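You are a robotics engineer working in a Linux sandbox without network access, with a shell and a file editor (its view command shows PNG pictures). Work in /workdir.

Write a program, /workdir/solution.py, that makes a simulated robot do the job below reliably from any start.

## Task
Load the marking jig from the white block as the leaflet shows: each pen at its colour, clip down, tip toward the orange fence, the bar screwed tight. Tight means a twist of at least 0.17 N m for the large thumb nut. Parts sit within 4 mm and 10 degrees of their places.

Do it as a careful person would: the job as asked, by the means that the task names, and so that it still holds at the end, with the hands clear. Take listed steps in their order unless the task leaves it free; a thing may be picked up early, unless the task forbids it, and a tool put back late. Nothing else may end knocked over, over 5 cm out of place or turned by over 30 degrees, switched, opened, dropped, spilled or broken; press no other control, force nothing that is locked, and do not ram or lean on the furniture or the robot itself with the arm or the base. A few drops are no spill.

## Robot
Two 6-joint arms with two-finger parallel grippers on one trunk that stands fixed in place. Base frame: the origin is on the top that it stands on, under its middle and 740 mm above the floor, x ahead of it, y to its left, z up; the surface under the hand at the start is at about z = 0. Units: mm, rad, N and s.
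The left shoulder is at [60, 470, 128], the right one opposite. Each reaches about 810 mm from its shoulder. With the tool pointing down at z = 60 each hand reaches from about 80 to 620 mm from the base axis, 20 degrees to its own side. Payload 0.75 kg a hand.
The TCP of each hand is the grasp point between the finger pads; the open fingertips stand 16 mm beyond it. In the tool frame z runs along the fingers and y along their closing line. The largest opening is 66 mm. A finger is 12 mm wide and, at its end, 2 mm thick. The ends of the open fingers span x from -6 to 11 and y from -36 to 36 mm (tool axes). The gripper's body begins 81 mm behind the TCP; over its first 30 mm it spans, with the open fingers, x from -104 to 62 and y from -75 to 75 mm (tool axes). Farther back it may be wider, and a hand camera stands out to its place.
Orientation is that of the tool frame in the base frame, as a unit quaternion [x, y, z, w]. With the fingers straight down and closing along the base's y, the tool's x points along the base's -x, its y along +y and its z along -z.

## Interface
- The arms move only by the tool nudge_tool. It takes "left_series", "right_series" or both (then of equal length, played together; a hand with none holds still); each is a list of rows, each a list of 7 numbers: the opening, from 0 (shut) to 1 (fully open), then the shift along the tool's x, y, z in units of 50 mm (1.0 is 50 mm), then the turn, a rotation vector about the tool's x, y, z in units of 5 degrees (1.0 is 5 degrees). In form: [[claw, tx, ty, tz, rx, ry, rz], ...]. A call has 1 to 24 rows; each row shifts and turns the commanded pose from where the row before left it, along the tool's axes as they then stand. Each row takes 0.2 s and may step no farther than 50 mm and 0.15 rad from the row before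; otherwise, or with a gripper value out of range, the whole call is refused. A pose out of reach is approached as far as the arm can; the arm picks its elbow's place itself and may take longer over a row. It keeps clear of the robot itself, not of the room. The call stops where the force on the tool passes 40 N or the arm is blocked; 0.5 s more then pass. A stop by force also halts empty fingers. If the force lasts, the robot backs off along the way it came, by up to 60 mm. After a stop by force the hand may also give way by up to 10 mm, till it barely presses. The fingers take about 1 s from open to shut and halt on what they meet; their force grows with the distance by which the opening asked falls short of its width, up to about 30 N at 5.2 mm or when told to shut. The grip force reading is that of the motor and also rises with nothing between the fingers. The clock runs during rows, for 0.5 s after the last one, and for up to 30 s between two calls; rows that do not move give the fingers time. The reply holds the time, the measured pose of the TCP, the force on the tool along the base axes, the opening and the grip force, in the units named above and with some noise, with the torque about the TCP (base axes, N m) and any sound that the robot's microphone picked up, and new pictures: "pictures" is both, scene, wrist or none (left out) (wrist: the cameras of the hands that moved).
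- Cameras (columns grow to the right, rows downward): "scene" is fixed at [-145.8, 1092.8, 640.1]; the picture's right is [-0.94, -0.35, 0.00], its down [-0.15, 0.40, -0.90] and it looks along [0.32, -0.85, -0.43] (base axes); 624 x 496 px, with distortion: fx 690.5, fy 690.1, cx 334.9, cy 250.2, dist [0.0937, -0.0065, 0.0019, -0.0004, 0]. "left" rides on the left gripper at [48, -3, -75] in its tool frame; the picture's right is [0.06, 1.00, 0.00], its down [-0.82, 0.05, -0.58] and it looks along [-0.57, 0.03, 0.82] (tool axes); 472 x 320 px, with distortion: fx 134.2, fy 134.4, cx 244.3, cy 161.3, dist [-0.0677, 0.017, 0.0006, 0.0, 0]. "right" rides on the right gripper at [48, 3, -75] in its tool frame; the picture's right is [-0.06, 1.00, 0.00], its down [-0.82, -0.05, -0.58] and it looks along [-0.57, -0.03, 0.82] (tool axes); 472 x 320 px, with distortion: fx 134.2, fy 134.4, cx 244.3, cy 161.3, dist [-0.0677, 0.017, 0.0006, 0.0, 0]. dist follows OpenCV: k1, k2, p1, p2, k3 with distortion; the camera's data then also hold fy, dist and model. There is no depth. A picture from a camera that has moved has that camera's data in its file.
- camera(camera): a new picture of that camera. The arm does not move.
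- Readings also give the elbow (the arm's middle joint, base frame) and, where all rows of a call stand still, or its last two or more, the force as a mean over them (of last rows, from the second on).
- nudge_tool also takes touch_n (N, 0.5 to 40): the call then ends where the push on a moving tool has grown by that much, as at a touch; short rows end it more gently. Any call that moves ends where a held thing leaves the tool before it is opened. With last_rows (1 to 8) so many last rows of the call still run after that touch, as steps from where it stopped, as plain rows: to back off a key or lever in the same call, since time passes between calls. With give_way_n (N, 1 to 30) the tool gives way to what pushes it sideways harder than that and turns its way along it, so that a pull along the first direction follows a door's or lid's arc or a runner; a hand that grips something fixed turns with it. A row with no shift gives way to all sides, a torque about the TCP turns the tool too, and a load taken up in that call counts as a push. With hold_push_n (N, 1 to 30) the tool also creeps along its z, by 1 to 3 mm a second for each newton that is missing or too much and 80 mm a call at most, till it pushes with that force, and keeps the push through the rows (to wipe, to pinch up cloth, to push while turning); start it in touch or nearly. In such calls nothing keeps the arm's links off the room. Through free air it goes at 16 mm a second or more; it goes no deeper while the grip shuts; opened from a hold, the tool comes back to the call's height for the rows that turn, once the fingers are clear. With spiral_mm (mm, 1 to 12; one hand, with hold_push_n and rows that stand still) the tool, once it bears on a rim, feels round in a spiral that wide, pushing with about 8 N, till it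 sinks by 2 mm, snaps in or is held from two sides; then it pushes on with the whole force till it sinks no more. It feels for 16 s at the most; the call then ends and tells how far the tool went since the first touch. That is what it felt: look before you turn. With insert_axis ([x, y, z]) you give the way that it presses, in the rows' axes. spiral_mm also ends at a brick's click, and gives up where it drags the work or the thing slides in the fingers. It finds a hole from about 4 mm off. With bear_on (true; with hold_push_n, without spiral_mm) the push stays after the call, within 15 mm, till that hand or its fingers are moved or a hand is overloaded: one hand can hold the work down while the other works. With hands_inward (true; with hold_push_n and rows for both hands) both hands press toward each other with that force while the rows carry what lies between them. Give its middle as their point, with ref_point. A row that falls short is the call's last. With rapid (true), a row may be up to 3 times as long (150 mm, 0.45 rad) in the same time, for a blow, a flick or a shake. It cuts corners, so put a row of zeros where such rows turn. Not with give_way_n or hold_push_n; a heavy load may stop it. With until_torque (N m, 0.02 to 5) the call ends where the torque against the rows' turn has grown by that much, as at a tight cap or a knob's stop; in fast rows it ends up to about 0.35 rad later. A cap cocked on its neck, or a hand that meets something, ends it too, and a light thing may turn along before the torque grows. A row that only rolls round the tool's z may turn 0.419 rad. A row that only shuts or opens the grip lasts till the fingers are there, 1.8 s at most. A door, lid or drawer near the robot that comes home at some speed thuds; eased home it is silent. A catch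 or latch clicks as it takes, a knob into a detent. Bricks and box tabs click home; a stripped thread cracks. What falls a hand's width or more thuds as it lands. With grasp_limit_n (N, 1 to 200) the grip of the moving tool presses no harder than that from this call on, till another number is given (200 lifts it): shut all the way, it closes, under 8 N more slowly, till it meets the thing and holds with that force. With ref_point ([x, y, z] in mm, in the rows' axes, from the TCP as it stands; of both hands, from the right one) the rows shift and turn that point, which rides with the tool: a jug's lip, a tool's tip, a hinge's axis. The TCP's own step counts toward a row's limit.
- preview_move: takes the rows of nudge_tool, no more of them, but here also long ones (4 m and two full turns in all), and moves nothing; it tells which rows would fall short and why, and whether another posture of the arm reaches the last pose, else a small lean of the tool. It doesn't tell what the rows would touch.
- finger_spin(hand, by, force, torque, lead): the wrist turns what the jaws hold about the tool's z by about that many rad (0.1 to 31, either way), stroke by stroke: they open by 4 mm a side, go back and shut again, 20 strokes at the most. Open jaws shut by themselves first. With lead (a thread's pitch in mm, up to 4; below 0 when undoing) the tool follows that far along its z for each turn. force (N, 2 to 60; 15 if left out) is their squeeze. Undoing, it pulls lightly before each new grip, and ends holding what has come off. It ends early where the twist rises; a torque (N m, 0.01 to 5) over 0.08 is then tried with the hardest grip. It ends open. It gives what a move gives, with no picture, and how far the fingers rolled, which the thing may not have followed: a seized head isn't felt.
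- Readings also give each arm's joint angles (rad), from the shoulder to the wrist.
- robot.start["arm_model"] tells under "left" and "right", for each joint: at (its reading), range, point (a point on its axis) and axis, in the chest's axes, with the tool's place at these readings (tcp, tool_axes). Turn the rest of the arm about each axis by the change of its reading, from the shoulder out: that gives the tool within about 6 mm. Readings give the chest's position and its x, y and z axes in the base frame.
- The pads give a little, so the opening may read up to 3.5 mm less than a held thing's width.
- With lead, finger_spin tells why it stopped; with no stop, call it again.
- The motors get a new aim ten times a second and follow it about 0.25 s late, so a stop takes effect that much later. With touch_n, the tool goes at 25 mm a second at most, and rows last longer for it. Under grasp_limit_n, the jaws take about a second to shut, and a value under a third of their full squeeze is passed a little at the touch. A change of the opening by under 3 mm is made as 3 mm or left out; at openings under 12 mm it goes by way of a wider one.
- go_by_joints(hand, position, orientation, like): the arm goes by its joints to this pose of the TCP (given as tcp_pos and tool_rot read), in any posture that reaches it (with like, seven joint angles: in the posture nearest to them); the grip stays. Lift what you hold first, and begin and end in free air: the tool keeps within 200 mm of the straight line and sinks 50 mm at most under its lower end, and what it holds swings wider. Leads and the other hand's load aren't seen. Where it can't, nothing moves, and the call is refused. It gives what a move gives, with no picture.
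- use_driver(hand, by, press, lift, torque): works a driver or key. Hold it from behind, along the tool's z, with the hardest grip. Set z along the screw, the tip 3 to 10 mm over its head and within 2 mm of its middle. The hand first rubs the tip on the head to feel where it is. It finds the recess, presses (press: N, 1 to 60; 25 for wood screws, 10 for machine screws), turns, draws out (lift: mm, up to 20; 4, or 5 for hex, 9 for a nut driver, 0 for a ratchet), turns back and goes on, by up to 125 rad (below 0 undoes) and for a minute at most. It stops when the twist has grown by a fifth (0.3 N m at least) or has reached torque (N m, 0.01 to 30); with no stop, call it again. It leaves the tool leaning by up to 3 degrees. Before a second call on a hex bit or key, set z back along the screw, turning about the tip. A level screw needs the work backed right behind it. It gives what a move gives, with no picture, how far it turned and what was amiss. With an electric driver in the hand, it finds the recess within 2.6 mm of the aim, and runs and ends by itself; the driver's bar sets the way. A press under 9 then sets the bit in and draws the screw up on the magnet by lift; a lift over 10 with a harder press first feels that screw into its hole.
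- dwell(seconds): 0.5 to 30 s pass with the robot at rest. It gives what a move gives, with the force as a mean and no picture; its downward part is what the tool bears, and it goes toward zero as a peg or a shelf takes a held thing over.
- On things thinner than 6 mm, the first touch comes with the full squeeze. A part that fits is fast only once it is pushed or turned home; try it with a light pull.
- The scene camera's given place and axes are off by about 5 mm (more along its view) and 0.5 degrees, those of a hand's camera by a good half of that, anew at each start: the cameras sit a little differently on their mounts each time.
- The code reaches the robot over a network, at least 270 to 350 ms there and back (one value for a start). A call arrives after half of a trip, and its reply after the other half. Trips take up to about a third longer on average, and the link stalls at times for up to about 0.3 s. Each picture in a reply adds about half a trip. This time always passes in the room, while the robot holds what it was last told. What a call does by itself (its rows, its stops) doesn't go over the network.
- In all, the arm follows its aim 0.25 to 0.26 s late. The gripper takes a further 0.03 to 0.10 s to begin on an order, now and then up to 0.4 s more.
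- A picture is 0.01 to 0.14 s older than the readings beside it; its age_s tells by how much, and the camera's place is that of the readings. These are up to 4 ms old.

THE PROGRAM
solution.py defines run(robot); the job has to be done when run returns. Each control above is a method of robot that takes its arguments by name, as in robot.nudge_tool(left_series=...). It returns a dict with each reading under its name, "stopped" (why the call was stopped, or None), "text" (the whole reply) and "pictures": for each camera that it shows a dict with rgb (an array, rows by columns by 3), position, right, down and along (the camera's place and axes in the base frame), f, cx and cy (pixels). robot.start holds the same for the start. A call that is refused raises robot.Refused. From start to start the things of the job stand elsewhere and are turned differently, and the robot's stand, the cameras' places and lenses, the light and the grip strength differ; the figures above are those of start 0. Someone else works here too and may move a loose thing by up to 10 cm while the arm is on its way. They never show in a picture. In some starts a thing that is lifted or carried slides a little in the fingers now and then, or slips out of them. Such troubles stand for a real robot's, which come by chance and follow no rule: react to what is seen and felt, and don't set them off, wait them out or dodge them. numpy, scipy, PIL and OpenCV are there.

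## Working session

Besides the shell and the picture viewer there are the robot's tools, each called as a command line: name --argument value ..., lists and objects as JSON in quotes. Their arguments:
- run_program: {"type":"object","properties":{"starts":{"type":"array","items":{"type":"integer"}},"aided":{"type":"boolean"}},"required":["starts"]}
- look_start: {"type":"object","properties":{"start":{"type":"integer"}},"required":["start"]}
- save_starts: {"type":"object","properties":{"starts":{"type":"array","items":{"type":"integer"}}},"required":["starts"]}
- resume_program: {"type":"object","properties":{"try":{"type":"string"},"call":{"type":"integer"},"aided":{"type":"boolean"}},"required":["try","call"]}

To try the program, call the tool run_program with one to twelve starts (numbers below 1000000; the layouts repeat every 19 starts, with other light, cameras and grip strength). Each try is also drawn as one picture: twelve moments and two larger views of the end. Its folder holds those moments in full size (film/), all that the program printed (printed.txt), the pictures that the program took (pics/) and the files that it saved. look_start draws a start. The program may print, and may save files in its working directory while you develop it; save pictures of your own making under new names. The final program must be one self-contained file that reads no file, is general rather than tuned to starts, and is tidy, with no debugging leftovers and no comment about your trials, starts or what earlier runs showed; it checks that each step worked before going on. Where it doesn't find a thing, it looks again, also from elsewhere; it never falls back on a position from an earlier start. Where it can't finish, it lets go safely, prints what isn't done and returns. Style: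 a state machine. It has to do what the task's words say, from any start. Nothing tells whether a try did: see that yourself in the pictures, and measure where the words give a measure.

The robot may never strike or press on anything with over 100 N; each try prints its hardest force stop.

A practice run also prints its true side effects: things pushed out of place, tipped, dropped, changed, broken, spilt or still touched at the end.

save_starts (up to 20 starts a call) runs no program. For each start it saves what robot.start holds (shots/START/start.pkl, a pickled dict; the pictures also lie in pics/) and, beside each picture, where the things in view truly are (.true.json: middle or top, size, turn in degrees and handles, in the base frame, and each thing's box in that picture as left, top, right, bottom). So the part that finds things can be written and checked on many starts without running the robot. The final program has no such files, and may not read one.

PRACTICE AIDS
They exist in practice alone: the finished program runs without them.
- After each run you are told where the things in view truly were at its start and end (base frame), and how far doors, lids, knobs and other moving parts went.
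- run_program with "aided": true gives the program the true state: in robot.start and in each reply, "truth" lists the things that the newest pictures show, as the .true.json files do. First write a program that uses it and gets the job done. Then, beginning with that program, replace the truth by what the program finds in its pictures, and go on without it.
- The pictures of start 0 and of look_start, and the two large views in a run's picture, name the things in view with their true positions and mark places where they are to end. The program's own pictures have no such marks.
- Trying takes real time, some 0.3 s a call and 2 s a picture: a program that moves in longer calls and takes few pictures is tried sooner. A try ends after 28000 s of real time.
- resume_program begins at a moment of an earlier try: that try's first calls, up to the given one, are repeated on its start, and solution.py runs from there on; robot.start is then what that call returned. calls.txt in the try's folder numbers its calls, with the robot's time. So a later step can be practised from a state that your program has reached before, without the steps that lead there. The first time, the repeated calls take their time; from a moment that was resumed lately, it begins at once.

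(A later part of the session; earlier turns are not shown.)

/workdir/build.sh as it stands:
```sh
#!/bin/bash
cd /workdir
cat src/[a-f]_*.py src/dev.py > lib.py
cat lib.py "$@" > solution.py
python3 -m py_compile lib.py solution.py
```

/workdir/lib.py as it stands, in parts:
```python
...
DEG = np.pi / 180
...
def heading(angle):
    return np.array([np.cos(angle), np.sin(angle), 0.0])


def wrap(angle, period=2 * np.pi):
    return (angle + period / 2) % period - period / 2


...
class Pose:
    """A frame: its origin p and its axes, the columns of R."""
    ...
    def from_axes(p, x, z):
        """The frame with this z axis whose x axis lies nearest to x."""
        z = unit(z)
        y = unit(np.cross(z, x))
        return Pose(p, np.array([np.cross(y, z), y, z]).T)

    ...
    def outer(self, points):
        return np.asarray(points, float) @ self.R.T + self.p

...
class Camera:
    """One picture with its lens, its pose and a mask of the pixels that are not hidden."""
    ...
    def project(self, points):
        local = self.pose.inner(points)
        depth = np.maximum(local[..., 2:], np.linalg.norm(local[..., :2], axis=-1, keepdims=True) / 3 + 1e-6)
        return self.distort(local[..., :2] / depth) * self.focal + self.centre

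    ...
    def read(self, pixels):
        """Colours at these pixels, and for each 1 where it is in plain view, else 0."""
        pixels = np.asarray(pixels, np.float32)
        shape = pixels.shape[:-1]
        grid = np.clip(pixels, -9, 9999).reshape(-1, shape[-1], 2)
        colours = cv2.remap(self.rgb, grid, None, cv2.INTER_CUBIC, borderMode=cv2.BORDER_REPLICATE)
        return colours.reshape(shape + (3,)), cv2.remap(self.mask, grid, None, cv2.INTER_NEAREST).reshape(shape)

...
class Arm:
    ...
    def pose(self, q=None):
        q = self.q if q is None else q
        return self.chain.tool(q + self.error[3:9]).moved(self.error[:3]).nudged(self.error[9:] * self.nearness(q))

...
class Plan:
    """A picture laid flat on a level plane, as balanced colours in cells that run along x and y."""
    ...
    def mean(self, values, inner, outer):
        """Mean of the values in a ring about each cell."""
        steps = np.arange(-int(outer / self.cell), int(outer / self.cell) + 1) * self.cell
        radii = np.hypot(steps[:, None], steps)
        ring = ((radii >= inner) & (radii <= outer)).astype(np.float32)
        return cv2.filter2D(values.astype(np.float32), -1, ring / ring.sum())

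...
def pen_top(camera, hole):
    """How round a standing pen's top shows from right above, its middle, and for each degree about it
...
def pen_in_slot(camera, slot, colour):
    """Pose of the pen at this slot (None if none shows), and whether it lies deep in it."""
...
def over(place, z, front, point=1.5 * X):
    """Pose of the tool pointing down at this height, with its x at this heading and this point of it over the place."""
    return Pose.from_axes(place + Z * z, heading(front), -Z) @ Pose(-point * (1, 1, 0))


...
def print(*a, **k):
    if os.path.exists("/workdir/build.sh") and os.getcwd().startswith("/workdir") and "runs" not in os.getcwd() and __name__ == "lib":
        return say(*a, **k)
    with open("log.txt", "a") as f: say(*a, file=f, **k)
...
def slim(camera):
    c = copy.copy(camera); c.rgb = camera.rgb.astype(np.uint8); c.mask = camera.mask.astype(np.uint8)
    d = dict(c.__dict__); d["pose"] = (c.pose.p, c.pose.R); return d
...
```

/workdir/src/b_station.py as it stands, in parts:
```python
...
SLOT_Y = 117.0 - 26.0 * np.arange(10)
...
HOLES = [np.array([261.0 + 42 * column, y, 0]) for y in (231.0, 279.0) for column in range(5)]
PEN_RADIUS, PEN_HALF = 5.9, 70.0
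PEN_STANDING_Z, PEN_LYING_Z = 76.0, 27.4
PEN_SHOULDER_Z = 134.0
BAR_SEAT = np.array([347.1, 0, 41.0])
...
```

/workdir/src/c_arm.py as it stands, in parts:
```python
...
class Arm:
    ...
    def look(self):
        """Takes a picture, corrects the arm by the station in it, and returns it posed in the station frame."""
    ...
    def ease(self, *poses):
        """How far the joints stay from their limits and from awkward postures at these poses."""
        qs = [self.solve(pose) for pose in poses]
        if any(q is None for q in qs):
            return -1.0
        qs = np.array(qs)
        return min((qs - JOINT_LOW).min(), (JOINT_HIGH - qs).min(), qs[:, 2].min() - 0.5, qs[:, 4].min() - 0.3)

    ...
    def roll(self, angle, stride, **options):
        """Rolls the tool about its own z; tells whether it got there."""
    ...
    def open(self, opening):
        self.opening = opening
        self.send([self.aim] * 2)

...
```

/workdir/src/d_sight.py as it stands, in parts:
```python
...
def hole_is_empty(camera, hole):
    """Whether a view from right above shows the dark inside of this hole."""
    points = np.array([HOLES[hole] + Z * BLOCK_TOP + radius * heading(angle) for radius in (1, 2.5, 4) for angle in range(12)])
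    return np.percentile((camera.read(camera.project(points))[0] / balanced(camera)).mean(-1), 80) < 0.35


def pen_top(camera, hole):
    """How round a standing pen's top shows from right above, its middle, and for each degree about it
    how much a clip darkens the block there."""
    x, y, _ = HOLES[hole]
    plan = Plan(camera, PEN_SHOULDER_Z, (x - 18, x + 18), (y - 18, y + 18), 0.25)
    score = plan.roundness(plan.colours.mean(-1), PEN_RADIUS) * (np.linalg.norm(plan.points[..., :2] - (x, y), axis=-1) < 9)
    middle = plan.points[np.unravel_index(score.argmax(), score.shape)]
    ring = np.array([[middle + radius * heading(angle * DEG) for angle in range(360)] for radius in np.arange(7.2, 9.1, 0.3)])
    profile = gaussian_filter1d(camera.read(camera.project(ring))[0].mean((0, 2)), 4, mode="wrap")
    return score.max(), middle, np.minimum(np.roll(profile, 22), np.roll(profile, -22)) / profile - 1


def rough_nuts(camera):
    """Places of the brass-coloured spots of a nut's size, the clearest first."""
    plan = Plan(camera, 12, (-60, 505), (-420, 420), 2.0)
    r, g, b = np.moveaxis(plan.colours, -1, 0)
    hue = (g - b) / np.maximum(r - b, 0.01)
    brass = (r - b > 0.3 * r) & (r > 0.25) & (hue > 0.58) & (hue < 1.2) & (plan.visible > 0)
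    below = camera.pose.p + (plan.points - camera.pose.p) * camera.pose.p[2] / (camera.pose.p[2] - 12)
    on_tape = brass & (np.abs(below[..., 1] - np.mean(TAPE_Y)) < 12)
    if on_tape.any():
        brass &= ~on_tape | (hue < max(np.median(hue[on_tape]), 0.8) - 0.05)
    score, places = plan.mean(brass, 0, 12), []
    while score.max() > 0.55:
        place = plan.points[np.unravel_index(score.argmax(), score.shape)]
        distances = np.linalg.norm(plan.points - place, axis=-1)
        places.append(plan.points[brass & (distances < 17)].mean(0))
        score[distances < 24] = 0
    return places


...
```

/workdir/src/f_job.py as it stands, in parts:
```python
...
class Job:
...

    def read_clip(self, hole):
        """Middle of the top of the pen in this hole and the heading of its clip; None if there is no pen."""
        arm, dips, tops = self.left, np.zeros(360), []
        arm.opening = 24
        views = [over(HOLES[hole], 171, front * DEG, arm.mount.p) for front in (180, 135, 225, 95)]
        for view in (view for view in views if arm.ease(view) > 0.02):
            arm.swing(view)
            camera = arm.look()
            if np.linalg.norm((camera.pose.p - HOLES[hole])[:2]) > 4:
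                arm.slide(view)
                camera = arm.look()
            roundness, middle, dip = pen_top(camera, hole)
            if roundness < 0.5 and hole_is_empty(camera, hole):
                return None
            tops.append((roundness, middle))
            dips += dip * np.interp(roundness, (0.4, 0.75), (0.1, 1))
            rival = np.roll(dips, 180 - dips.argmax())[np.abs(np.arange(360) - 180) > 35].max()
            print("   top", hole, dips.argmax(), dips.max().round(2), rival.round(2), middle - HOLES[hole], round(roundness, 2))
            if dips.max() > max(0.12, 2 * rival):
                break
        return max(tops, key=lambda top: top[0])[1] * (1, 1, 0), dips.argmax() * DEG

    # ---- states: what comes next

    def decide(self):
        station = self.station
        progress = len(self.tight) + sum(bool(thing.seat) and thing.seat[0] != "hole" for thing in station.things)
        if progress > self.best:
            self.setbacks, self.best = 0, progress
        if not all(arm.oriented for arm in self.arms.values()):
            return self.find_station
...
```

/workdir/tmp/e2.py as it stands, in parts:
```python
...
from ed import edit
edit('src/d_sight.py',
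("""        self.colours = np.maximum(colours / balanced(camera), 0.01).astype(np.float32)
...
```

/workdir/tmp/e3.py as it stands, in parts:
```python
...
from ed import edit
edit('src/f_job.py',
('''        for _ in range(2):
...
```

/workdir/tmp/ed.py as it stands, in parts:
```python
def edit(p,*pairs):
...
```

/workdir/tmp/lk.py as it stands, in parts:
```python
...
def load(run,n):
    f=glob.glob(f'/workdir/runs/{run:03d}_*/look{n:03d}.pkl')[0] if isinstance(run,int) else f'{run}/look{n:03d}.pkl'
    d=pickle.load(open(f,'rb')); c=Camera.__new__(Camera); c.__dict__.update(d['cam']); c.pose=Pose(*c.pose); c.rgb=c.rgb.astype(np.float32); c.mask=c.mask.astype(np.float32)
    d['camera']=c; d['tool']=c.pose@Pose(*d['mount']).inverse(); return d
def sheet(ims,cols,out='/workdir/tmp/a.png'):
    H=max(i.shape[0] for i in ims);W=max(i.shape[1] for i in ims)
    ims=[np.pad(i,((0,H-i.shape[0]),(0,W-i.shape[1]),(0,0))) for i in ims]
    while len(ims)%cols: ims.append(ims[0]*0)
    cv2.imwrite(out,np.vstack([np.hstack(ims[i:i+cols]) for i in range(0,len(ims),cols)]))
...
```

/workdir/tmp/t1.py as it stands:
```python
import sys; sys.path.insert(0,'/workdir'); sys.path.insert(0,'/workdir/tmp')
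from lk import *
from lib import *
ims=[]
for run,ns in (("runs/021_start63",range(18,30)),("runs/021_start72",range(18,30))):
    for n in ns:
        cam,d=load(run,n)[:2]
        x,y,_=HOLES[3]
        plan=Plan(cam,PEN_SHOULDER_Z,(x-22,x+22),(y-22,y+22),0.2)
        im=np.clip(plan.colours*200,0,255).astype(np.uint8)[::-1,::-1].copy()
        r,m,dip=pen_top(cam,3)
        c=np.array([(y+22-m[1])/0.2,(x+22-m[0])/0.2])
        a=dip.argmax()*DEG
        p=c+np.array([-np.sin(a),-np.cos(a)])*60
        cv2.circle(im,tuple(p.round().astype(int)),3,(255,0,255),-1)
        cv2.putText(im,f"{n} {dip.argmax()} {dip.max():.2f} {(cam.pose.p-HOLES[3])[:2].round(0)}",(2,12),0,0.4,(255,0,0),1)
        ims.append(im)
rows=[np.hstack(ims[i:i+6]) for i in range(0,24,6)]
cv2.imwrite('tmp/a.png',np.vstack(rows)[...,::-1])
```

```bash
cd /workdir; sed -i "s/cam,d=load(run,n)\[:2\]/cam=load(run,n)['camera']/" tmp/t1.py; python3 tmp/t1.py
```

```text
(no output)
```

View /workdir/tmp/a.png

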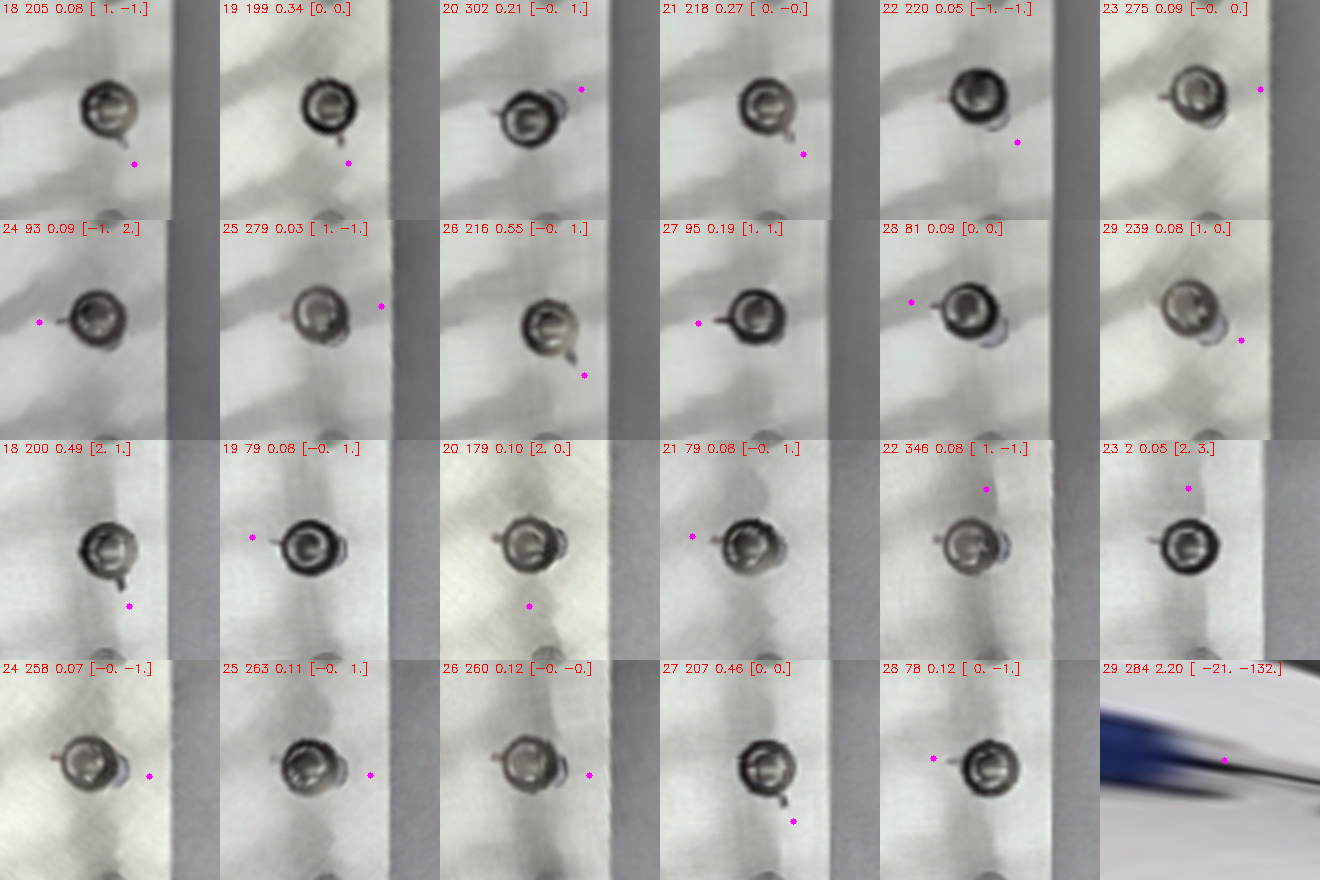

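```bash
cd /workdir; cat > tmp/t2.py <<'E'
import sys; sys.path.insert(0,'/workdir'); sys.path.insert(0,'/workdir/tmp')
from lk import *
import re
run="runs/021_start67"
lines=open(run+"/log.txt").read().split("\n")
ns=[]
for i,l in enumerate(lines):
    if l.startswith("   seat"):
        j=i
        while not lines[j].startswith("look"): j-=1
        ns.append((int(lines[j].split()[1]),int(l.split()[1])))
print(ns)
d=load(run,ns[9][0])
for t in d['truth'][:3]: print(t)
ims=[]
for n,slot in ns[:10]:
    d=load(run,n); cam=d['camera']
    plan=Plan(cam,PEN_LYING_Z+3,(235,390),(SLOT_Y[slot]-13,SLOT_Y[slot]+13),0.125)
    im=np.clip(plan.colours*220,0,255).astype(np.uint8).transpose(1,0,2)[...,::-1].copy()
    ims.append(im[40:-40])
sheet(ims,1)
E
python3 tmp/t2.py
```

```text
[(17, 2), (24, 1), (31, 0), (38, 4), (45, 3), (52, 6), (59, 5), (66, 9), (73, 8), (80, 7), (81, 2), (81, 1), (81, 0), (81, 4), (81, 3), (82, 6), (82, 5), (82, 9), (82, 8), (82, 7)]
{'name': 'thick pen', 'centre': array([312., 117.,  27.]), 'size': [16.0, 12.0, 140.0], 'yaw': -90.0, 'tilt': 90, 'foot_top_z': [18.0, 35.0]}
{'name': 'thick pen', 'centre': array([312.,  65.,  27.]), 'size': [16.0, 12.0, 140.0], 'yaw': 90.0, 'tilt': 90, 'foot_top_z': [18.0, 35.0]}
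{'name': 'thick pen', 'centre': array([312.,  91.,  27.]), 'size': [16.0, 12.0, 140.0], 'yaw': -90.0, 'tilt': 90, 'foot_top_z': [18.0, 35.0]}
```

View /workdir/tmp/a.png

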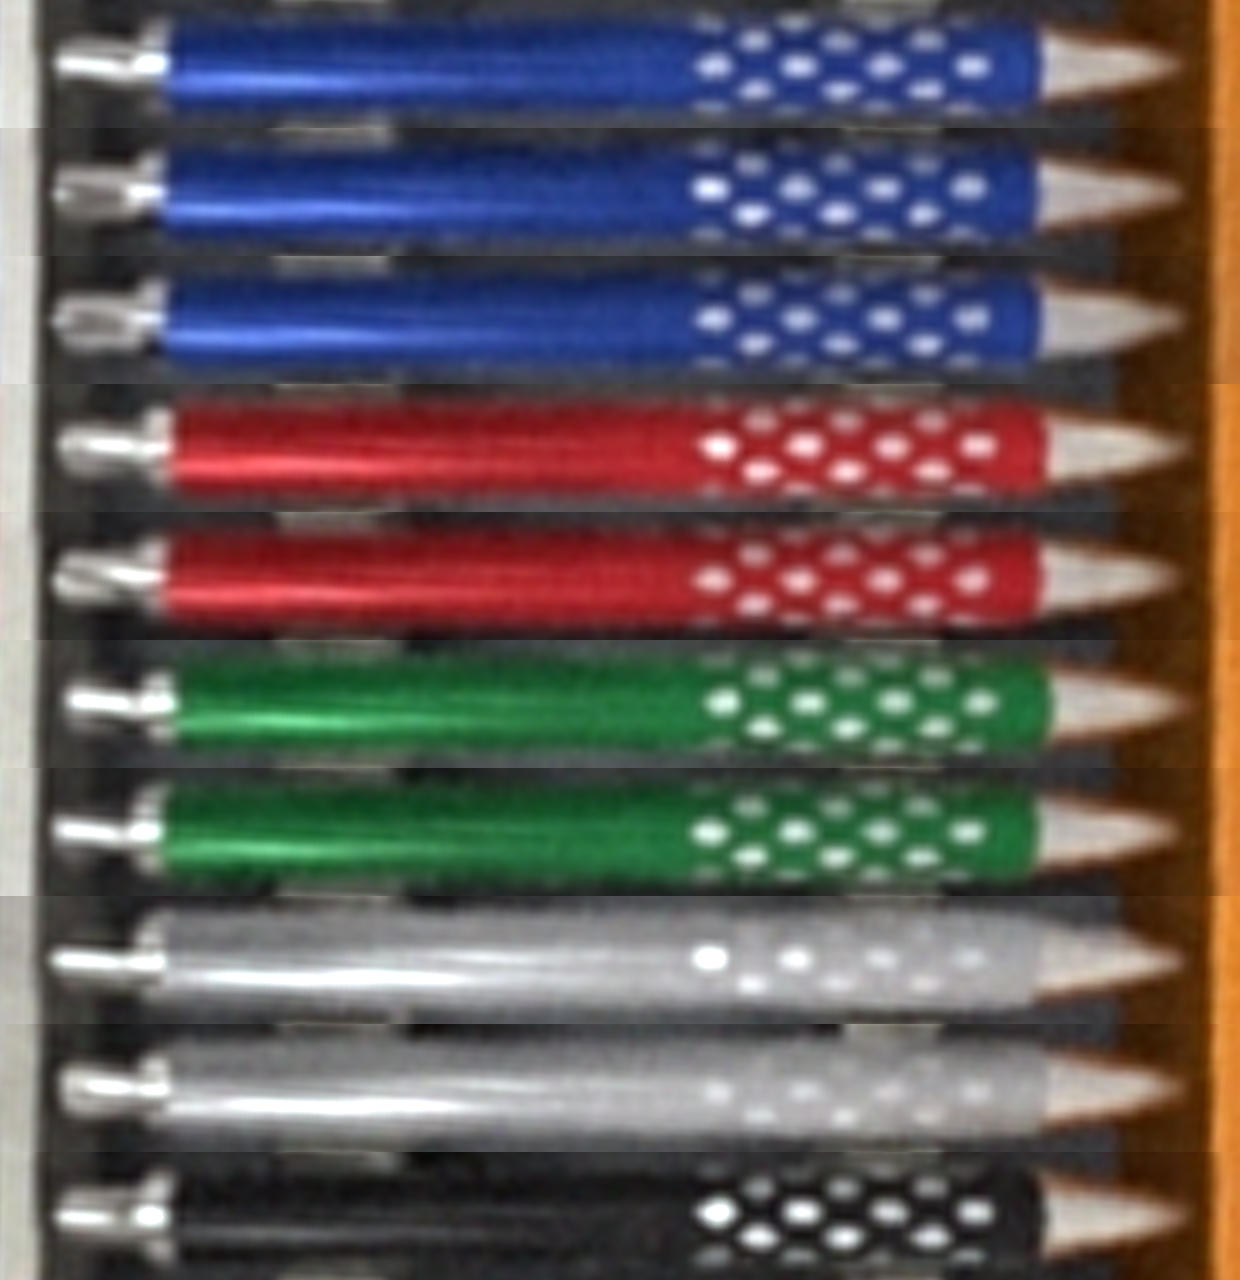

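```bash
cd /workdir; cat > tmp/t3.py <<'E'
import sys; sys.path.insert(0,'/workdir'); sys.path.insert(0,'/workdir/tmp')
from lk import *
data=[]
for run in sorted(glob.glob("runs/02[01]_*")+glob.glob("runs/01[678]_*")):
    try: lines=open(run+"/log.txt").read().split("\n")
    except: continue
    for i,l in enumerate(lines):
        if l.startswith("   top"):
            j=i
            while not lines[j].startswith("look"): j-=1
            n,hole=int(lines[j].split()[1]),int(l.split()[1])
            d=load(run,n)
            ts=[t for t in d['truth'] if t['name']=='thick pen' and np.linalg.norm((t['centre']-HOLES[hole])[:2])<8]
            if not ts: continue
            cam=d['camera']
            cam.rgb=cam.rgb.astype(np.uint8); cam.mask=cam.mask.astype(np.uint8)
            data.append(dict(run=run,n=n,hole=hole,cam=slim(cam),yaw=ts[0]['yaw'],tilt=ts[0]['tilt'],centre=ts[0]['centre']))
pickle.dump(data,open('tmp/tops.pkl','wb'))
print(len(data))
E
python3 tmp/t3.py; cat > tmp/t4.py <<'E'
import sys; sys.path.insert(0,'/workdir'); sys.path.insert(0,'/workdir/tmp')
from lk import *
data=pickle.load(open('tmp/tops.pkl','rb'))
def cam(d):
    c=Camera.__new__(Camera); c.__dict__.update(d['cam']); c.pose=Pose(*c.pose); c.rgb=c.rgb.astype(np.float32); c.mask=c.mask.astype(np.float32); return c
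if __name__=='__main__':
    out=[]
    for d in data:
        c=cam(d); r,m,dip=pen_top(c,d['hole'])
        d['middle']=m; d['round']=r
        err=wrap((dip.argmax()-d['yaw']-180)*DEG)/DEG
        out.append((err,dip.max(),np.linalg.norm((m-HOLES[d['hole']])[:2]),d['tilt'],d['yaw']))
    pickle.dump(data,open('tmp/tops.pkl','wb'))
    out=np.array(out)
    print(np.histogram(out[:,0],[-181,-170,-90,-20,-8,-4,0,4,8,20,90,170,181]))
    print(out[:40])
    for lo,hi in ((0,1),(1,2),(2,3),(3,4),(4,9)):
        k=(out[:,2]>=lo)&(out[:,2]<hi); print(lo,hi,k.sum(),(abs(out[k,0])>10).sum(),np.median(out[k,1]),np.median(out[k,3]))
E
python3 tmp/t4.py
```

```text
677
(array([  7,  12,   8,   1,  14, 161, 422,  32,   3,   1,  13,   3]), array([-181, -170,  -90,  -20,   -8,   -4,    0,    4,    8,   20,   90,  170,  181]))
[[  0.     0.54   0.56   0.   -14.  ]
 [  1.     0.34   0.25   0.    94.  ]
 [  4.     0.18   0.25   0.    20.  ]
 [-70.     0.09   0.71   0.   -97.  ]
 [ -1.     0.38   0.25   0.     8.  ]
 [ -4.     0.14   3.69   2.   -88.  ]
 [  0.     0.35   0.5    0.     0.  ]
 [  0.     0.24   0.9    0.    92.  ]
 [  0.     0.45   0.35   0.    -6.  ]
 [ -4.     0.3    0.25   0.   -88.  ]
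 [ -1.     0.58   0.25   0.    12.  ]
 [  1.     0.36   0.56   0.    90.  ]
 [ 16.     0.17   6.26   4.   101.  ]
 [ 14.     0.19   4.98   3.    79.  ]
 [  1.     0.4    0.25   0.   -18.  ]
 [ -1.     0.27   2.55   1.   -92.  ]
 [  3.     0.47   0.25   0.    16.  ]
 [  1.     0.2    0.56   0.    87.  ]
 [ -1.     0.58   0.     0.    -9.  ]
 [ -1.     0.24   0.35   0.    91.  ]
 [  2.     0.46   0.25   0.     5.  ]
 [ -1.     0.39   0.25   0.   -90.  ]
 [  0.     0.36   0.56   0.   -14.  ]
 [  2.     0.32   0.9    0.    89.  ]
 [  2.     0.21   0.56   0.    20.  ]
 [  1.     0.2    0.9    0.   -92.  ]
 [  1.     0.41   0.71   0.     8.  ]
 [ -1.     0.25   0.35   0.   -91.  ]
 [  0.     0.32   0.71   0.     0.  ]
 [ -1.     0.19   1.03   0.    90.  ]
 [ -1.     0.37   0.35   0.    -6.  ]
 [ -5.     0.37   0.25   0.   -87.  ]
 [  1.     0.48   0.71   0.    12.  ]
 [  3.     0.29   1.     0.    89.  ]
 [  1.     0.41   0.56   0.   -18.  ]
 [-92.     0.07   3.13   2.   -91.  ]
 [  0.     0.41   0.79   0.    16.  ]
 [  5.     0.23   3.82   2.    87.  ]
 [  1.     0.36   0.71   0.    -9.  ]
 [  1.     0.19   0.56   0.    91.  ]]
0 1 514 5 0.39124560356140137 0.0
1 2 42 0 0.37070488929748535 0.0
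2 3 15 3 0.35586726665496826 1.0
3 4 53 15 0.15810585021972656 2.0
4 9 53 24 0.13385295867919922 2.0
```

```bash
cd /workdir; cat > tmp/t5.py <<'E'
import sys; sys.path.insert(0,'/workdir'); sys.path.insert(0,'/workdir/tmp')
from t4 import *
ims=[]
def tile(d,a,label):
    c=cam(d); m=d['middle']; x,y,_=m
    plan=Plan(c,PEN_SHOULDER_Z,(x-13,x+13),(y-13,y+13),0.2)
    im=np.clip(plan.colours*200,0,255).astype(np.uint8)[::-1,::-1,::-1][:130,:130].copy()
    for ang,col in ((a*DEG,(255,0,255)),((d['yaw']+180)*DEG,(0,200,0))):
        p=65+np.array([-np.sin(ang),-np.cos(ang)])*58
        cv2.circle(im,tuple(p.round().astype(int)),2,col,-1)
    cv2.putText(im,label,(2,10),0,0.33,(0,0,255),1); return im
if __name__=='__main__':
  for d in data:
    c=cam(d); r,m,dip=pen_top(c,d['hole'])
    err=wrap((dip.argmax()-d['yaw']-180)*DEG)/DEG
    if abs(err)>5.5: ims.append(tile(d,dip.argmax(),f"h{d['hole']} {err:.0f} {dip.max():.2f} t{d['tilt']}"))
  print(len(ims)); sheet(ims[:70],10)
E
python3 tmp/t5.py
```

```text
51
```

View /workdir/tmp/a.png

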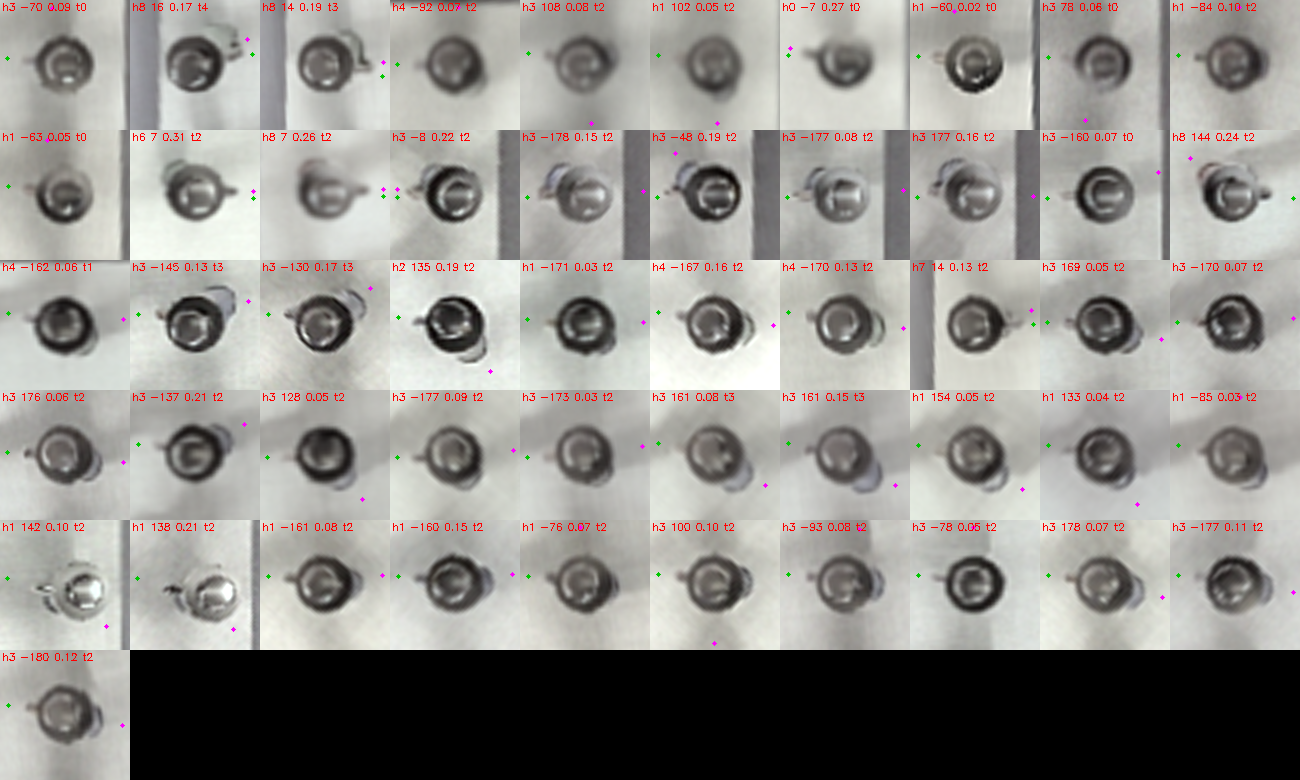

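```bash
cd /workdir; cat > tmp/t6.py <<'E'
import sys; sys.path.insert(0,'/workdir'); sys.path.insert(0,'/workdir/tmp')
from t4 import *
ang=np.arange(360)*DEG; H=np.stack([np.cos(ang),np.sin(ang),0*ang],1)
cams=[cam(d) for d in data]
def dips(c,d,radii,z,gap,blur,mode):
    m=d['middle']; hole=HOLES[d['hole']]+Z*28
    mid=hole+(m-hole)*(z-28)/106
    ring=mid+np.array(radii)[:,None,None]*H
    col=c.read(c.project(ring))[0]
    prof=gaussian_filter1d(col.mean(2),blur,axis=1,mode='wrap')
    if mode==0:
        p=prof.mean(0); return np.minimum(np.roll(p,gap),np.roll(p,-gap))/p-1
    if mode==1:
        return (np.minimum(np.roll(prof,gap,1),np.roll(prof,-gap,1))/prof-1).mean(0)
    if mode==2:
        a,b=np.roll(prof,gap,1),np.roll(prof,-gap,1)
        return (np.minimum(a,b)/prof-1).mean(0)-0.5*(np.abs(a-b)/(a+b)).mean(0)
lean=np.array([np.linalg.norm((d['middle']-HOLES[d['hole']])[:2])>2 for d in data])
for z in (134,128,120):
  for r0,r1 in ((7.2,9.1),(6.6,8.5),(6.3,8.2),(6.9,8.2),(7.2,9.7)):
    for gap,blur,mode in ((22,4,0),(18,3,1),(18,3,2)):
        errs=[];marg=[]
        for c,d in zip(cams,data):
            dip=dips(c,d,np.arange(r0,r1,0.3),z,gap,blur,mode)
            t=int(d['yaw']+180)%360
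            rr=np.roll(dip,180-t); near=np.abs(np.arange(360)-180)
            errs.append(wrap((dip.argmax()-t)*DEG)/DEG); marg.append(rr[near<10].max()/max(rr[near>35].max(),0.02))
        errs=np.array(errs);marg=np.array(marg); ok=abs(errs)<20
        print(z,r0,r1,gap,mode,'straight bad',(~ok&~lean).sum(),'lean bad',(~ok&lean).sum(),'sd',errs[ok&~lean].std().round(2),errs[ok&lean].std().round(2),'margin p2,p10',np.percentile(marg[~lean],[2,10]).round(1),np.percentile(marg[lean],[10,50]).round(1))
E
python3 tmp/t6.py
```

```text
134 7.2 9.1 22 0 straight bad 5 lean bad 39 sd 1.66 3.83 margin p2,p10 [1.4 3.1] [0.2 1.7]
134 7.2 9.1 18 1 straight bad 1 lean bad 20 sd 1.71 4.3 margin p2,p10 [3.1 5.9] [0.4 3.4]
134 7.2 9.1 18 2 straight bad 4 lean bad 24 sd 1.72 4.31 margin p2,p10 [2.5 5.8] [-0.   3.5]
134 6.6 8.5 22 0 straight bad 1 lean bad 16 sd 1.72 4.63 margin p2,p10 [2.4 4.4] [0.6 2.3]
134 6.6 8.5 18 1 straight bad 0 lean bad 10 sd 1.78 4.34 margin p2,p10 [4.1 8. ] [0.9 4.3]
134 6.6 8.5 18 2 straight bad 1 lean bad 12 sd 1.81 4.5 margin p2,p10 [3.9 8.1] [0.3 4.9]
134 6.3 8.2 22 0 straight bad 1 lean bad 14 sd 1.74 4.79 margin p2,p10 [2.6 4.7] [0.7 2.8]
134 6.3 8.2 18 1 straight bad 0 lean bad 8 sd 1.83 4.49 margin p2,p10 [4.6 8.5] [1.1 4.7]
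134 6.3 8.2 18 2 straight bad 0 lean bad 12 sd 1.88 4.63 margin p2,p10 [4.4 8.8] [0.8 5.4]
134 6.9 8.2 22 0 straight bad 1 lean bad 20 sd 1.76 4.68 margin p2,p10 [2.6 4.6] [0.5 2.2]
134 6.9 8.2 18 1 straight bad 0 lean bad 12 sd 1.8 4.45 margin p2,p10 [4.2 8.2] [0.9 3.5]
134 6.9 8.2 18 2 straight bad 0 lean bad 14 sd 1.83 4.56 margin p2,p10 [3.9 7.8] [0.5 3.9]
134 7.2 9.7 22 0 straight bad 20 lean bad 49 sd 1.63 3.99 margin p2,p10 [0.8 2.2] [-0.   1.3]
134 7.2 9.7 18 1 straight bad 4 lean bad 24 sd 1.69 4.51 margin p2,p10 [1.9 4.6] [0.4 3. ]
134 7.2 9.7 18 2 straight bad 8 lean bad 33 sd 1.71 4.45 margin p2,p10 [1.6 4.4] [-0.2  3.2]
128 7.2 9.1 22 0 straight bad 1 lean bad 11 sd 1.59 3.25 margin p2,p10 [2.3 4.2] [1.1 3.8]
128 7.2 9.1 18 1 straight bad 0 lean bad 5 sd 1.64 3.42 margin p2,p10 [4.  7.4] [1.8 6.5]
128 7.2 9.1 18 2 straight bad 1 lean bad 8 sd 1.67 3.54 margin p2,p10 [3.5 7.5] [1.3 7.3]
128 6.6 8.5 22 0 straight bad 1 lean bad 10 sd 1.66 3.73 margin p2,p10 [2.7 4.7] [1.2 3.7]
128 6.6 8.5 18 1 straight bad 0 lean bad 7 sd 1.74 3.46 margin p2,p10 [4.4 8.1] [1.6 5.8]
128 6.6 8.5 18 2 straight bad 1 lean bad 9 sd 1.79 3.49 margin p2,p10 [4.1 8.3] [0.8 7.2]
128 6.3 8.2 22 0 straight bad 1 lean bad 11 sd 1.74 3.82 margin p2,p10 [2.5 4.3] [1.  3.5]
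128 6.3 8.2 18 1 straight bad 0 lean bad 6 sd 1.84 3.56 margin p2,p10 [3.3 6.5] [1.4 5.2]
128 6.3 8.2 18 2 straight bad 1 lean bad 8 sd 1.9 3.82 margin p2,p10 [3.2 7.1] [0.9 5.9]
128 6.9 8.2 22 0 straight bad 1 lean bad 12 sd 1.71 3.58 margin p2,p10 [3.  4.7] [1.1 3.3]
128 6.9 8.2 18 1 straight bad 0 lean bad 7 sd 1.8 3.54 margin p2,p10 [4.8 8.5] [1.5 5.1]
128 6.9 8.2 18 2 straight bad 1 lean bad 8 sd 1.83 3.63 margin p2,p10 [4.3 8.5] [1.3 5.8]
128 7.2 9.7 22 0 straight bad 5 lean bad 14 sd 1.51 3.25 margin p2,p10 [1.6 3.2] [0.7 3.1]
128 7.2 9.7 18 1 straight bad 1 lean bad 7 sd 1.61 3.23 margin p2,p10 [3.3 6.3] [1.4 6. ]
128 7.2 9.7 18 2 straight bad 3 lean bad 11 sd 1.61 3.07 margin p2,p10 [2.9 6.3] [0.9 6.6]
120 7.2 9.1 22 0 straight bad 1 lean bad 8 sd 1.72 3.36 margin p2,p10 [2.6 4.8] [1.7 5.1]
120 7.2 9.1 18 1 straight bad 0 lean bad 4 sd 1.78 3.44 margin p2,p10 [4.3 8.3] [2.1 7.9]
120 7.2 9.1 18 2 straight bad 1 lean bad 8 sd 1.84 3.43 margin p2,p10 [4.  8.4] [2.3 8.8]
120 6.6 8.5 22 0 straight bad 3 lean bad 13 sd 1.88 4.14 margin p2,p10 [2.1 3.8] [0.9 3.2]
120 6.6 8.5 18 1 straight bad 1 lean bad 12 sd 2.08 3.34 margin p2,p10 [2.3 4.5] [1.  4.2]
120 6.6 8.5 18 2 straight bad 3 lean bad 20 sd 2.17 3.41 margin p2,p10 [2.1 5. ] [0.3 4.7]
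120 6.3 8.2 22 0 straight bad 5 lean bad 21 sd 2.02 3.86 margin p2,p10 [1.6 2.8] [0.6 2.1]
120 6.3 8.2 18 1 straight bad 8 lean bad 26 sd 2.25 3.81 margin p2,p10 [1.1 2.6] [0.4 2.6]
120 6.3 8.2 18 2 straight bad 12 lean bad 31 sd 2.34 3.9 margin p2,p10 [1.  2.6] [-0.3  2.9]
120 6.9 8.2 22 0 straight bad 3 lean bad 19 sd 1.91 3.81 margin p2,p10 [2.4 4. ] [0.6 2.6]
120 6.9 8.2 18 1 straight bad 1 lean bad 11 sd 2.03 3.76 margin p2,p10 [3.  5.6] [0.8 3.6]
120 6.9 8.2 18 2 straight bad 3 lean bad 18 sd 2.11 3.68 margin p2,p10 [2.9 5.9] [0.5 3.7]
120 7.2 9.7 22 0 straight bad 1 lean bad 7 sd 1.63 3.25 margin p2,p10 [2.3 4.3] [1.6 5.5]
120 7.2 9.7 18 1 straight bad 0 lean bad 4 sd 1.7 3.33 margin p2,p10 [4.3 7.9] [2.9 8.5]
120 7.2 9.7 18 2 straight bad 1 lean bad 7 sd 1.72 3.28 margin p2,p10 [4.1 8. ] [ 2.2 10.9]
```

```bash
cd /workdir; cat > tmp/t7.py <<'E'
import sys; sys.path.insert(0,'/workdir'); sys.path.insert(0,'/workdir/tmp')
from lk import *
import lib; lib.print=lambda *a,**k:None
def pen_roll(camera, pose):
    """How far the pattern of dots is rolled from where it is on a pen with its clip down."""
    level = Pose.from_axes(pose.p, -Z, pose.R[:, 2])
    angles, zs = np.meshgrid(np.arange(-45, 46, 3) * DEG, np.arange(8.5, 44.6, 0.5))
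    points = level.outer(np.stack([-5.7 * np.cos(angles), 5.7 * np.sin(angles), zs], -1))
    shade = camera.read(camera.project(points))[0].mean(-1)
    wave = ((shade - shade.mean(0)) * np.cos(2 * np.pi * (zs - 11.1) / 10.3) * np.exp(6j * angles) * np.cos(2*angles)).mean()
    return np.angle(wave) / 6, abs(wave)
out=[]
for run in sorted(glob.glob("runs/02[01]_*")):
    lines=open(run+"/log.txt").read().split("\n")
    res={}
    for i,l in enumerate(lines):
        if l.startswith("   seat"):
            j=i
            while not lines[j].startswith("look"): j-=1
            n,slot=int(lines[j].split()[1]),int(l.split()[1]); colour=l.split()[-2]
            d=load(run,n); pose,ok=pen_in_slot(d['camera'],slot,colour)
            if pose is None: continue
            r,a=pen_roll(d['camera'],pose)
            res.setdefault(slot,[]).append(round(r/DEG)); out.append((r/DEG,a,colour=='grey'))
    print(run[5:],[res[s] for s in sorted(res)])
out=np.array(out); print(out[:,0].mean(),out[:,0].std(),np.percentile(out[out[:,2]==1,1],[0,5,50]),np.percentile(out[out[:,2]==0,1],[0,5,50]))
E
python3 tmp/t7.py
```

```text
020_start57 [[4, 3], [6, 1], [4, 1], [-5, -4], [-6, 2], [-1, 0], [2, 4], [-2, 0], [0, 0, 0, 0, 1], [-3, -1]]
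020_start58 [[0, 2], [2, -3], [-7, -7], [-5, -1], [-4, 2], [-8, -6], [-7, -2], [-5, -6], [-5, -6], [26, -5, 25, 1, 1]]
020_start59 [[-1], [3], [0], [3], [-6], [-6], [-3], [-4], [-3]]
020_start61 [[-2, -2], [-3, 1], [2, 5], [3, -1], [-6, 0], [-2, 0], [-5, 4], [-6, -5], [-4, -3], [-3, 27, -2]]
020_start62 [[5, 3], [-7, -2], [-6, -6], [-1, -2], [4, 6], [-6, -4], [-2, 0], [0, 1], [-1, 0], [0, 0]]
020_start63 [[-3], [-6], [-5], [1], [-6], [-6], [-6]]
020_start65 [[4, 4], [-3, -2], [-6, -6], [-4, -6], [1, 5], [0, 2], [5, 6], [4, 5], [3, 2], [-4, 27]]
020_start67 [[-5, -3], [0, -3], [6, 1], [-4, -5], [-6, 0], [-8, -3], [5, 2], [-5, -5], [2, 3], [-4, -3]]
020_start69 [[3, 2, 0], [-4, -5], [-4, -5], [1, 0], [-5, 2], [-8, -4], [-6, 2], [-1, -3], [2, 3], [-1, -1]]
020_start71 [[-3, 1], [-5, -6], [-6, -6], [-6, -3], [0, 4], [-5, -2], [3, 4], [-6, -5], [-5, -3], [6, 4]]
020_start72 [[-7, -2], [-9, -7], [-6, -9], [-3, -3], [-5, 2], [-3, -4], [-8, 2], [-6, -4], [-1, -1], [0, 5]]
020_start73 [[-4, 0], [-5, 1], [-6, -6], [2, -2], [-1, 3], [-2, -2], [-6, 0], [-4, -5], [-5, -4], [-3, 27]]
021_start59 [[3, 2], [-8, -7], [1, 3], [3, -1], [-8, 0], [-8, -3], [13, 2], [6, 3], [-4, -4], [1, 0]]
021_start62 [[-1, 1], [-4, -6], [-7, -6], [5, 2], [2, 6], [0, -2], [-3, 4], [-7, -5], [4, 1], [-3, -3]]
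021_start63 [[-1, 1], [-7, -4], [-6, -8], [-7, -5], [-6, -1], [-8, -4], [-9, -8], [-1, -2], [-4, -3], [-4, 26, -4]]
021_start65 [[3, 3], [0, 0], [5, 2], [1, -4], [5, 4], [4, 2], [-1, 4], [-4, -4], [5, 4], [-1, 26, -1]]
021_start67 [[-4, 0], [-7, -5], [5, 2], [2, 8], [-4, 0], [-1, -2], [-3, -4], [-8, -9], [4, 5], [-1, -1]]
021_start69 [[-1, 2], [7, 4, 3], [-6, -5], [-3, -2], [-5, -1], [-5, -2], [-8, 1], [-5, -5], [4, 3], [-3, 27, -4]]
021_start72 [[0, 0], [-5, -4], [-6, -8], [0, -3], [2, 3], [3, 4], [-1, 2], [-5, -5], [-1, -1], [2, 2]]
021_start76 [[0, 0], [-2, 0], [5, 3], [1, -1], [5, 4], [-4, -1], [0, 6], [-4, -4], [1, 0], [7, 6]]
-0.7764847366776052 5.536080803944681 [0.51 1.29 3.12] [4.64 5.77 8.43]
```

```bash
cd /workdir; cat > tmp/t8.py <<'E'
exec(open('tmp/t7.py').read().split("out=[]")[0])
from collections import defaultdict
g=defaultdict(list); last=Counter()
for run in sorted(glob.glob("runs/02[01]_*")):
    lines=open(run+"/log.txt").read().split("\n")
    for i,l in enumerate(lines):
        if l.startswith("   seat"):
            j=i
            while not lines[j].startswith("look"): j-=1
            n,slot=int(lines[j].split()[1]),int(l.split()[1]); colour=l.split()[-2]
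            d=load(run,n); pose,ok=pen_in_slot(d['camera'],slot,colour)
            if pose is None: continue
            ts=[t for t in d['truth'] if t['name']=='thick pen' and abs(t['centre'][1]-SLOT_Y[slot])<5]
            if not ts: continue
            r,a=pen_roll(d['camera'],pose); t=ts[0]
            g[(tuple(t['foot_top_z']),t['centre'][2],np.sign(t['yaw']),t['tilt'])].append(round(r/DEG))
for k in sorted(g): print(k,len(g[k]),np.percentile(g[k],[0,10,50,90,100]))
E
python3 tmp/t8.py
```

```text
((16.0, 42.0), np.float64(29.0), np.float64(1.0), 88) 3 [0. 0. 0. 0. 0.]
((16.0, 43.0), np.float64(30.0), np.float64(-1.0), 94) 3 [-5.   1.  25.  25.8 26. ]
((18.0, 35.0), np.float64(27.0), np.float64(-1.0), 90) 212 [-9. -7. -4.  0. 27.]
((18.0, 35.0), np.float64(27.0), np.float64(1.0), 90) 160 [-4. -2.  2.  5. 13.]
((19.0, 35.0), np.float64(27.0), np.float64(-1.0), 90) 4 [-2.  -1.7 -0.5  0.   0. ]
((19.0, 35.0), np.float64(27.0), np.float64(1.0), 90) 6 [-2.  -1.5 -0.5  2.   2. ]
```

```bash
cd /workdir; cp -r src old/src_021; cat > tmp/e1.py <<'E'
import sys; sys.path.insert(0,'/workdir/tmp')
from ed import edit
edit('src/d_sight.py',
(('def pen_top(camera, hole):','def rough_nuts('),
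'''def leaning(hole, top, z):
    """The point at this height on the axis of the pen in this hole, whose top has this middle."""
    foot = HOLES[hole] + Z * PEN_PIVOT_Z
    return foot + (top - foot) * (z - PEN_PIVOT_Z) / (top[2] - PEN_PIVOT_Z)


def pen_top(camera, hole):
    """How round a standing pen's top shows from right above, and its middle."""
    x, y, _ = HOLES[hole]
    plan = Plan(camera, PEN_SHOULDER_Z, (x - 18, x + 18), (y - 18, y + 18), 0.25)
    score = plan.roundness(plan.colours.mean(-1), PEN_RADIUS) * (np.linalg.norm(plan.points[..., :2] - (x, y), axis=-1) < 9)
    return score.max(), plan.points[np.unravel_index(score.argmax(), score.shape)]


def clip_signs(camera, middle):
    """For each degree about this point of a pen's axis, how much a narrow clip darkens the block behind it."""
    rings = np.array([[middle + radius * heading(angle * DEG) for angle in range(360)] for radius in np.arange(7.2, 9.4, 0.3)])
    shades = gaussian_filter1d(camera.read(camera.project(rings))[0].mean(2), 3, mode="wrap") + 1
    return (np.minimum(np.roll(shades, 18, 1), np.roll(shades, -18, 1)) / shades - 1).mean(0)


'''))
edit('src/b_station.py',('PEN_SHOULDER_Z = 134.0','PEN_SHOULDER_Z, PEN_CLIP_Z, PEN_PIVOT_Z = 134.0, 122.0, 28.0'))
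edit('src/f_job.py',
(('    def read_clip(self, hole):','    # ---- states: what comes next'),
'''    def read_clip(self, hole):
        """Middle of the top of the pen in this hole and the heading of its clip; None if there is no pen."""
        arm, signs, tops, eye = self.left, np.zeros(360), [], HOLES[hole]
        arm.opening = 24
        for front in np.array([180, 135, 225, 95]) * DEG:
            if arm.ease(over(eye, 171, front, arm.mount.p)) < 0.02:
                continue
            for move in (arm.swing, arm.slide, arm.slide):
                move(over(eye, 171, front, arm.mount.p))
                camera = arm.look()
                roundness, top = pen_top(camera, hole)
                eye = leaning(hole, top, camera.pose.p[2]) * (1, 1, 0) if roundness > 0.5 else HOLES[hole]
                if np.linalg.norm((camera.pose.p - eye)[:2]) < 4.5:
                    break
            if roundness < 0.5 and hole_is_empty(camera, hole):
                return None
            tops.append((roundness, top))
            signs += clip_signs(camera, leaning(hole, top, PEN_CLIP_Z)) * np.interp(roundness, (0.4, 0.75), (0.1, 1))
            rival = np.roll(signs, 180 - signs.argmax())[np.abs(np.arange(360) - 180) > 35].max()
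            print("   top", hole, signs.argmax(), signs.max().round(2), rival.round(2), top - HOLES[hole], round(roundness, 2))
            if signs.max() > max(0.1, 3 * rival):
                break
        return max(tops, key=lambda top: top[0])[1] * (1, 1, 0), signs.argmax() * DEG

'''))
E
cat tmp/ed.py; python3 tmp/e1.py && ./build.sh && cat > tmp/t9.py <<'E'
import sys; sys.path.insert(0,'/workdir'); sys.path.insert(0,'/workdir/tmp')
from t4 import *
out=[]
for d in data:
    c=cam(d); s=clip_signs(c,leaning(d['hole'],d['middle'],PEN_CLIP_Z))
    rival=np.roll(s,180-s.argmax())[np.abs(np.arange(360)-180)>35].max()
    out.append((wrap((s.argmax()-d['yaw']-180)*DEG)/DEG,s.max(),rival,np.linalg.norm((c.pose.p-leaning(d['hole'],d['middle'],c.pose.p[2]))[:2])))
out=np.array(out); acc=out[:,1]>np.maximum(0.1,3*out[:,2]); on=out[:,3]<4.5
print('on axis',on.sum(),'accepted',(acc&on).sum(),'wrong',(acc&on&(abs(out[:,0])>6)).sum(),'off',(~on).sum(),(acc&~on).sum(),(acc&~on&(abs(out[:,0])>20)).sum())
print(out[on&~acc]); print(out[abs(out[:,0])>20])
E
python3 tmp/t9.py
```

```text
def edit(p,*pairs):
    s=open(p).read()
    for a,b in pairs:
        if isinstance(a,tuple):
            i=s.index(a[0]); j=s.index(a[1],i) if a[1] else len(s); s=s[:i]+b+s[j:]
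        else:
            assert s.count(a)==1,(p,a,s.count(a)); s=s.replace(a,b)
    open(p,'w').write(s)
on axis 550 accepted 544 wrong 1 off 127 113 1
[[ 1.    0.14  0.07  0.13]
 [-4.    0.15  0.07  2.9 ]
 [-5.    0.08  0.01  0.84]
 [-2.    0.06  0.05  2.05]
 [-3.    0.11  0.05  1.43]
 [-6.    0.09  0.04  0.97]]
[[ -50.      0.07    0.01    9.27]
 [ -59.      0.03    0.03   10.19]
 [-131.      0.04    0.03    4.9 ]
 [ 129.      0.18    0.05    4.61]]
```

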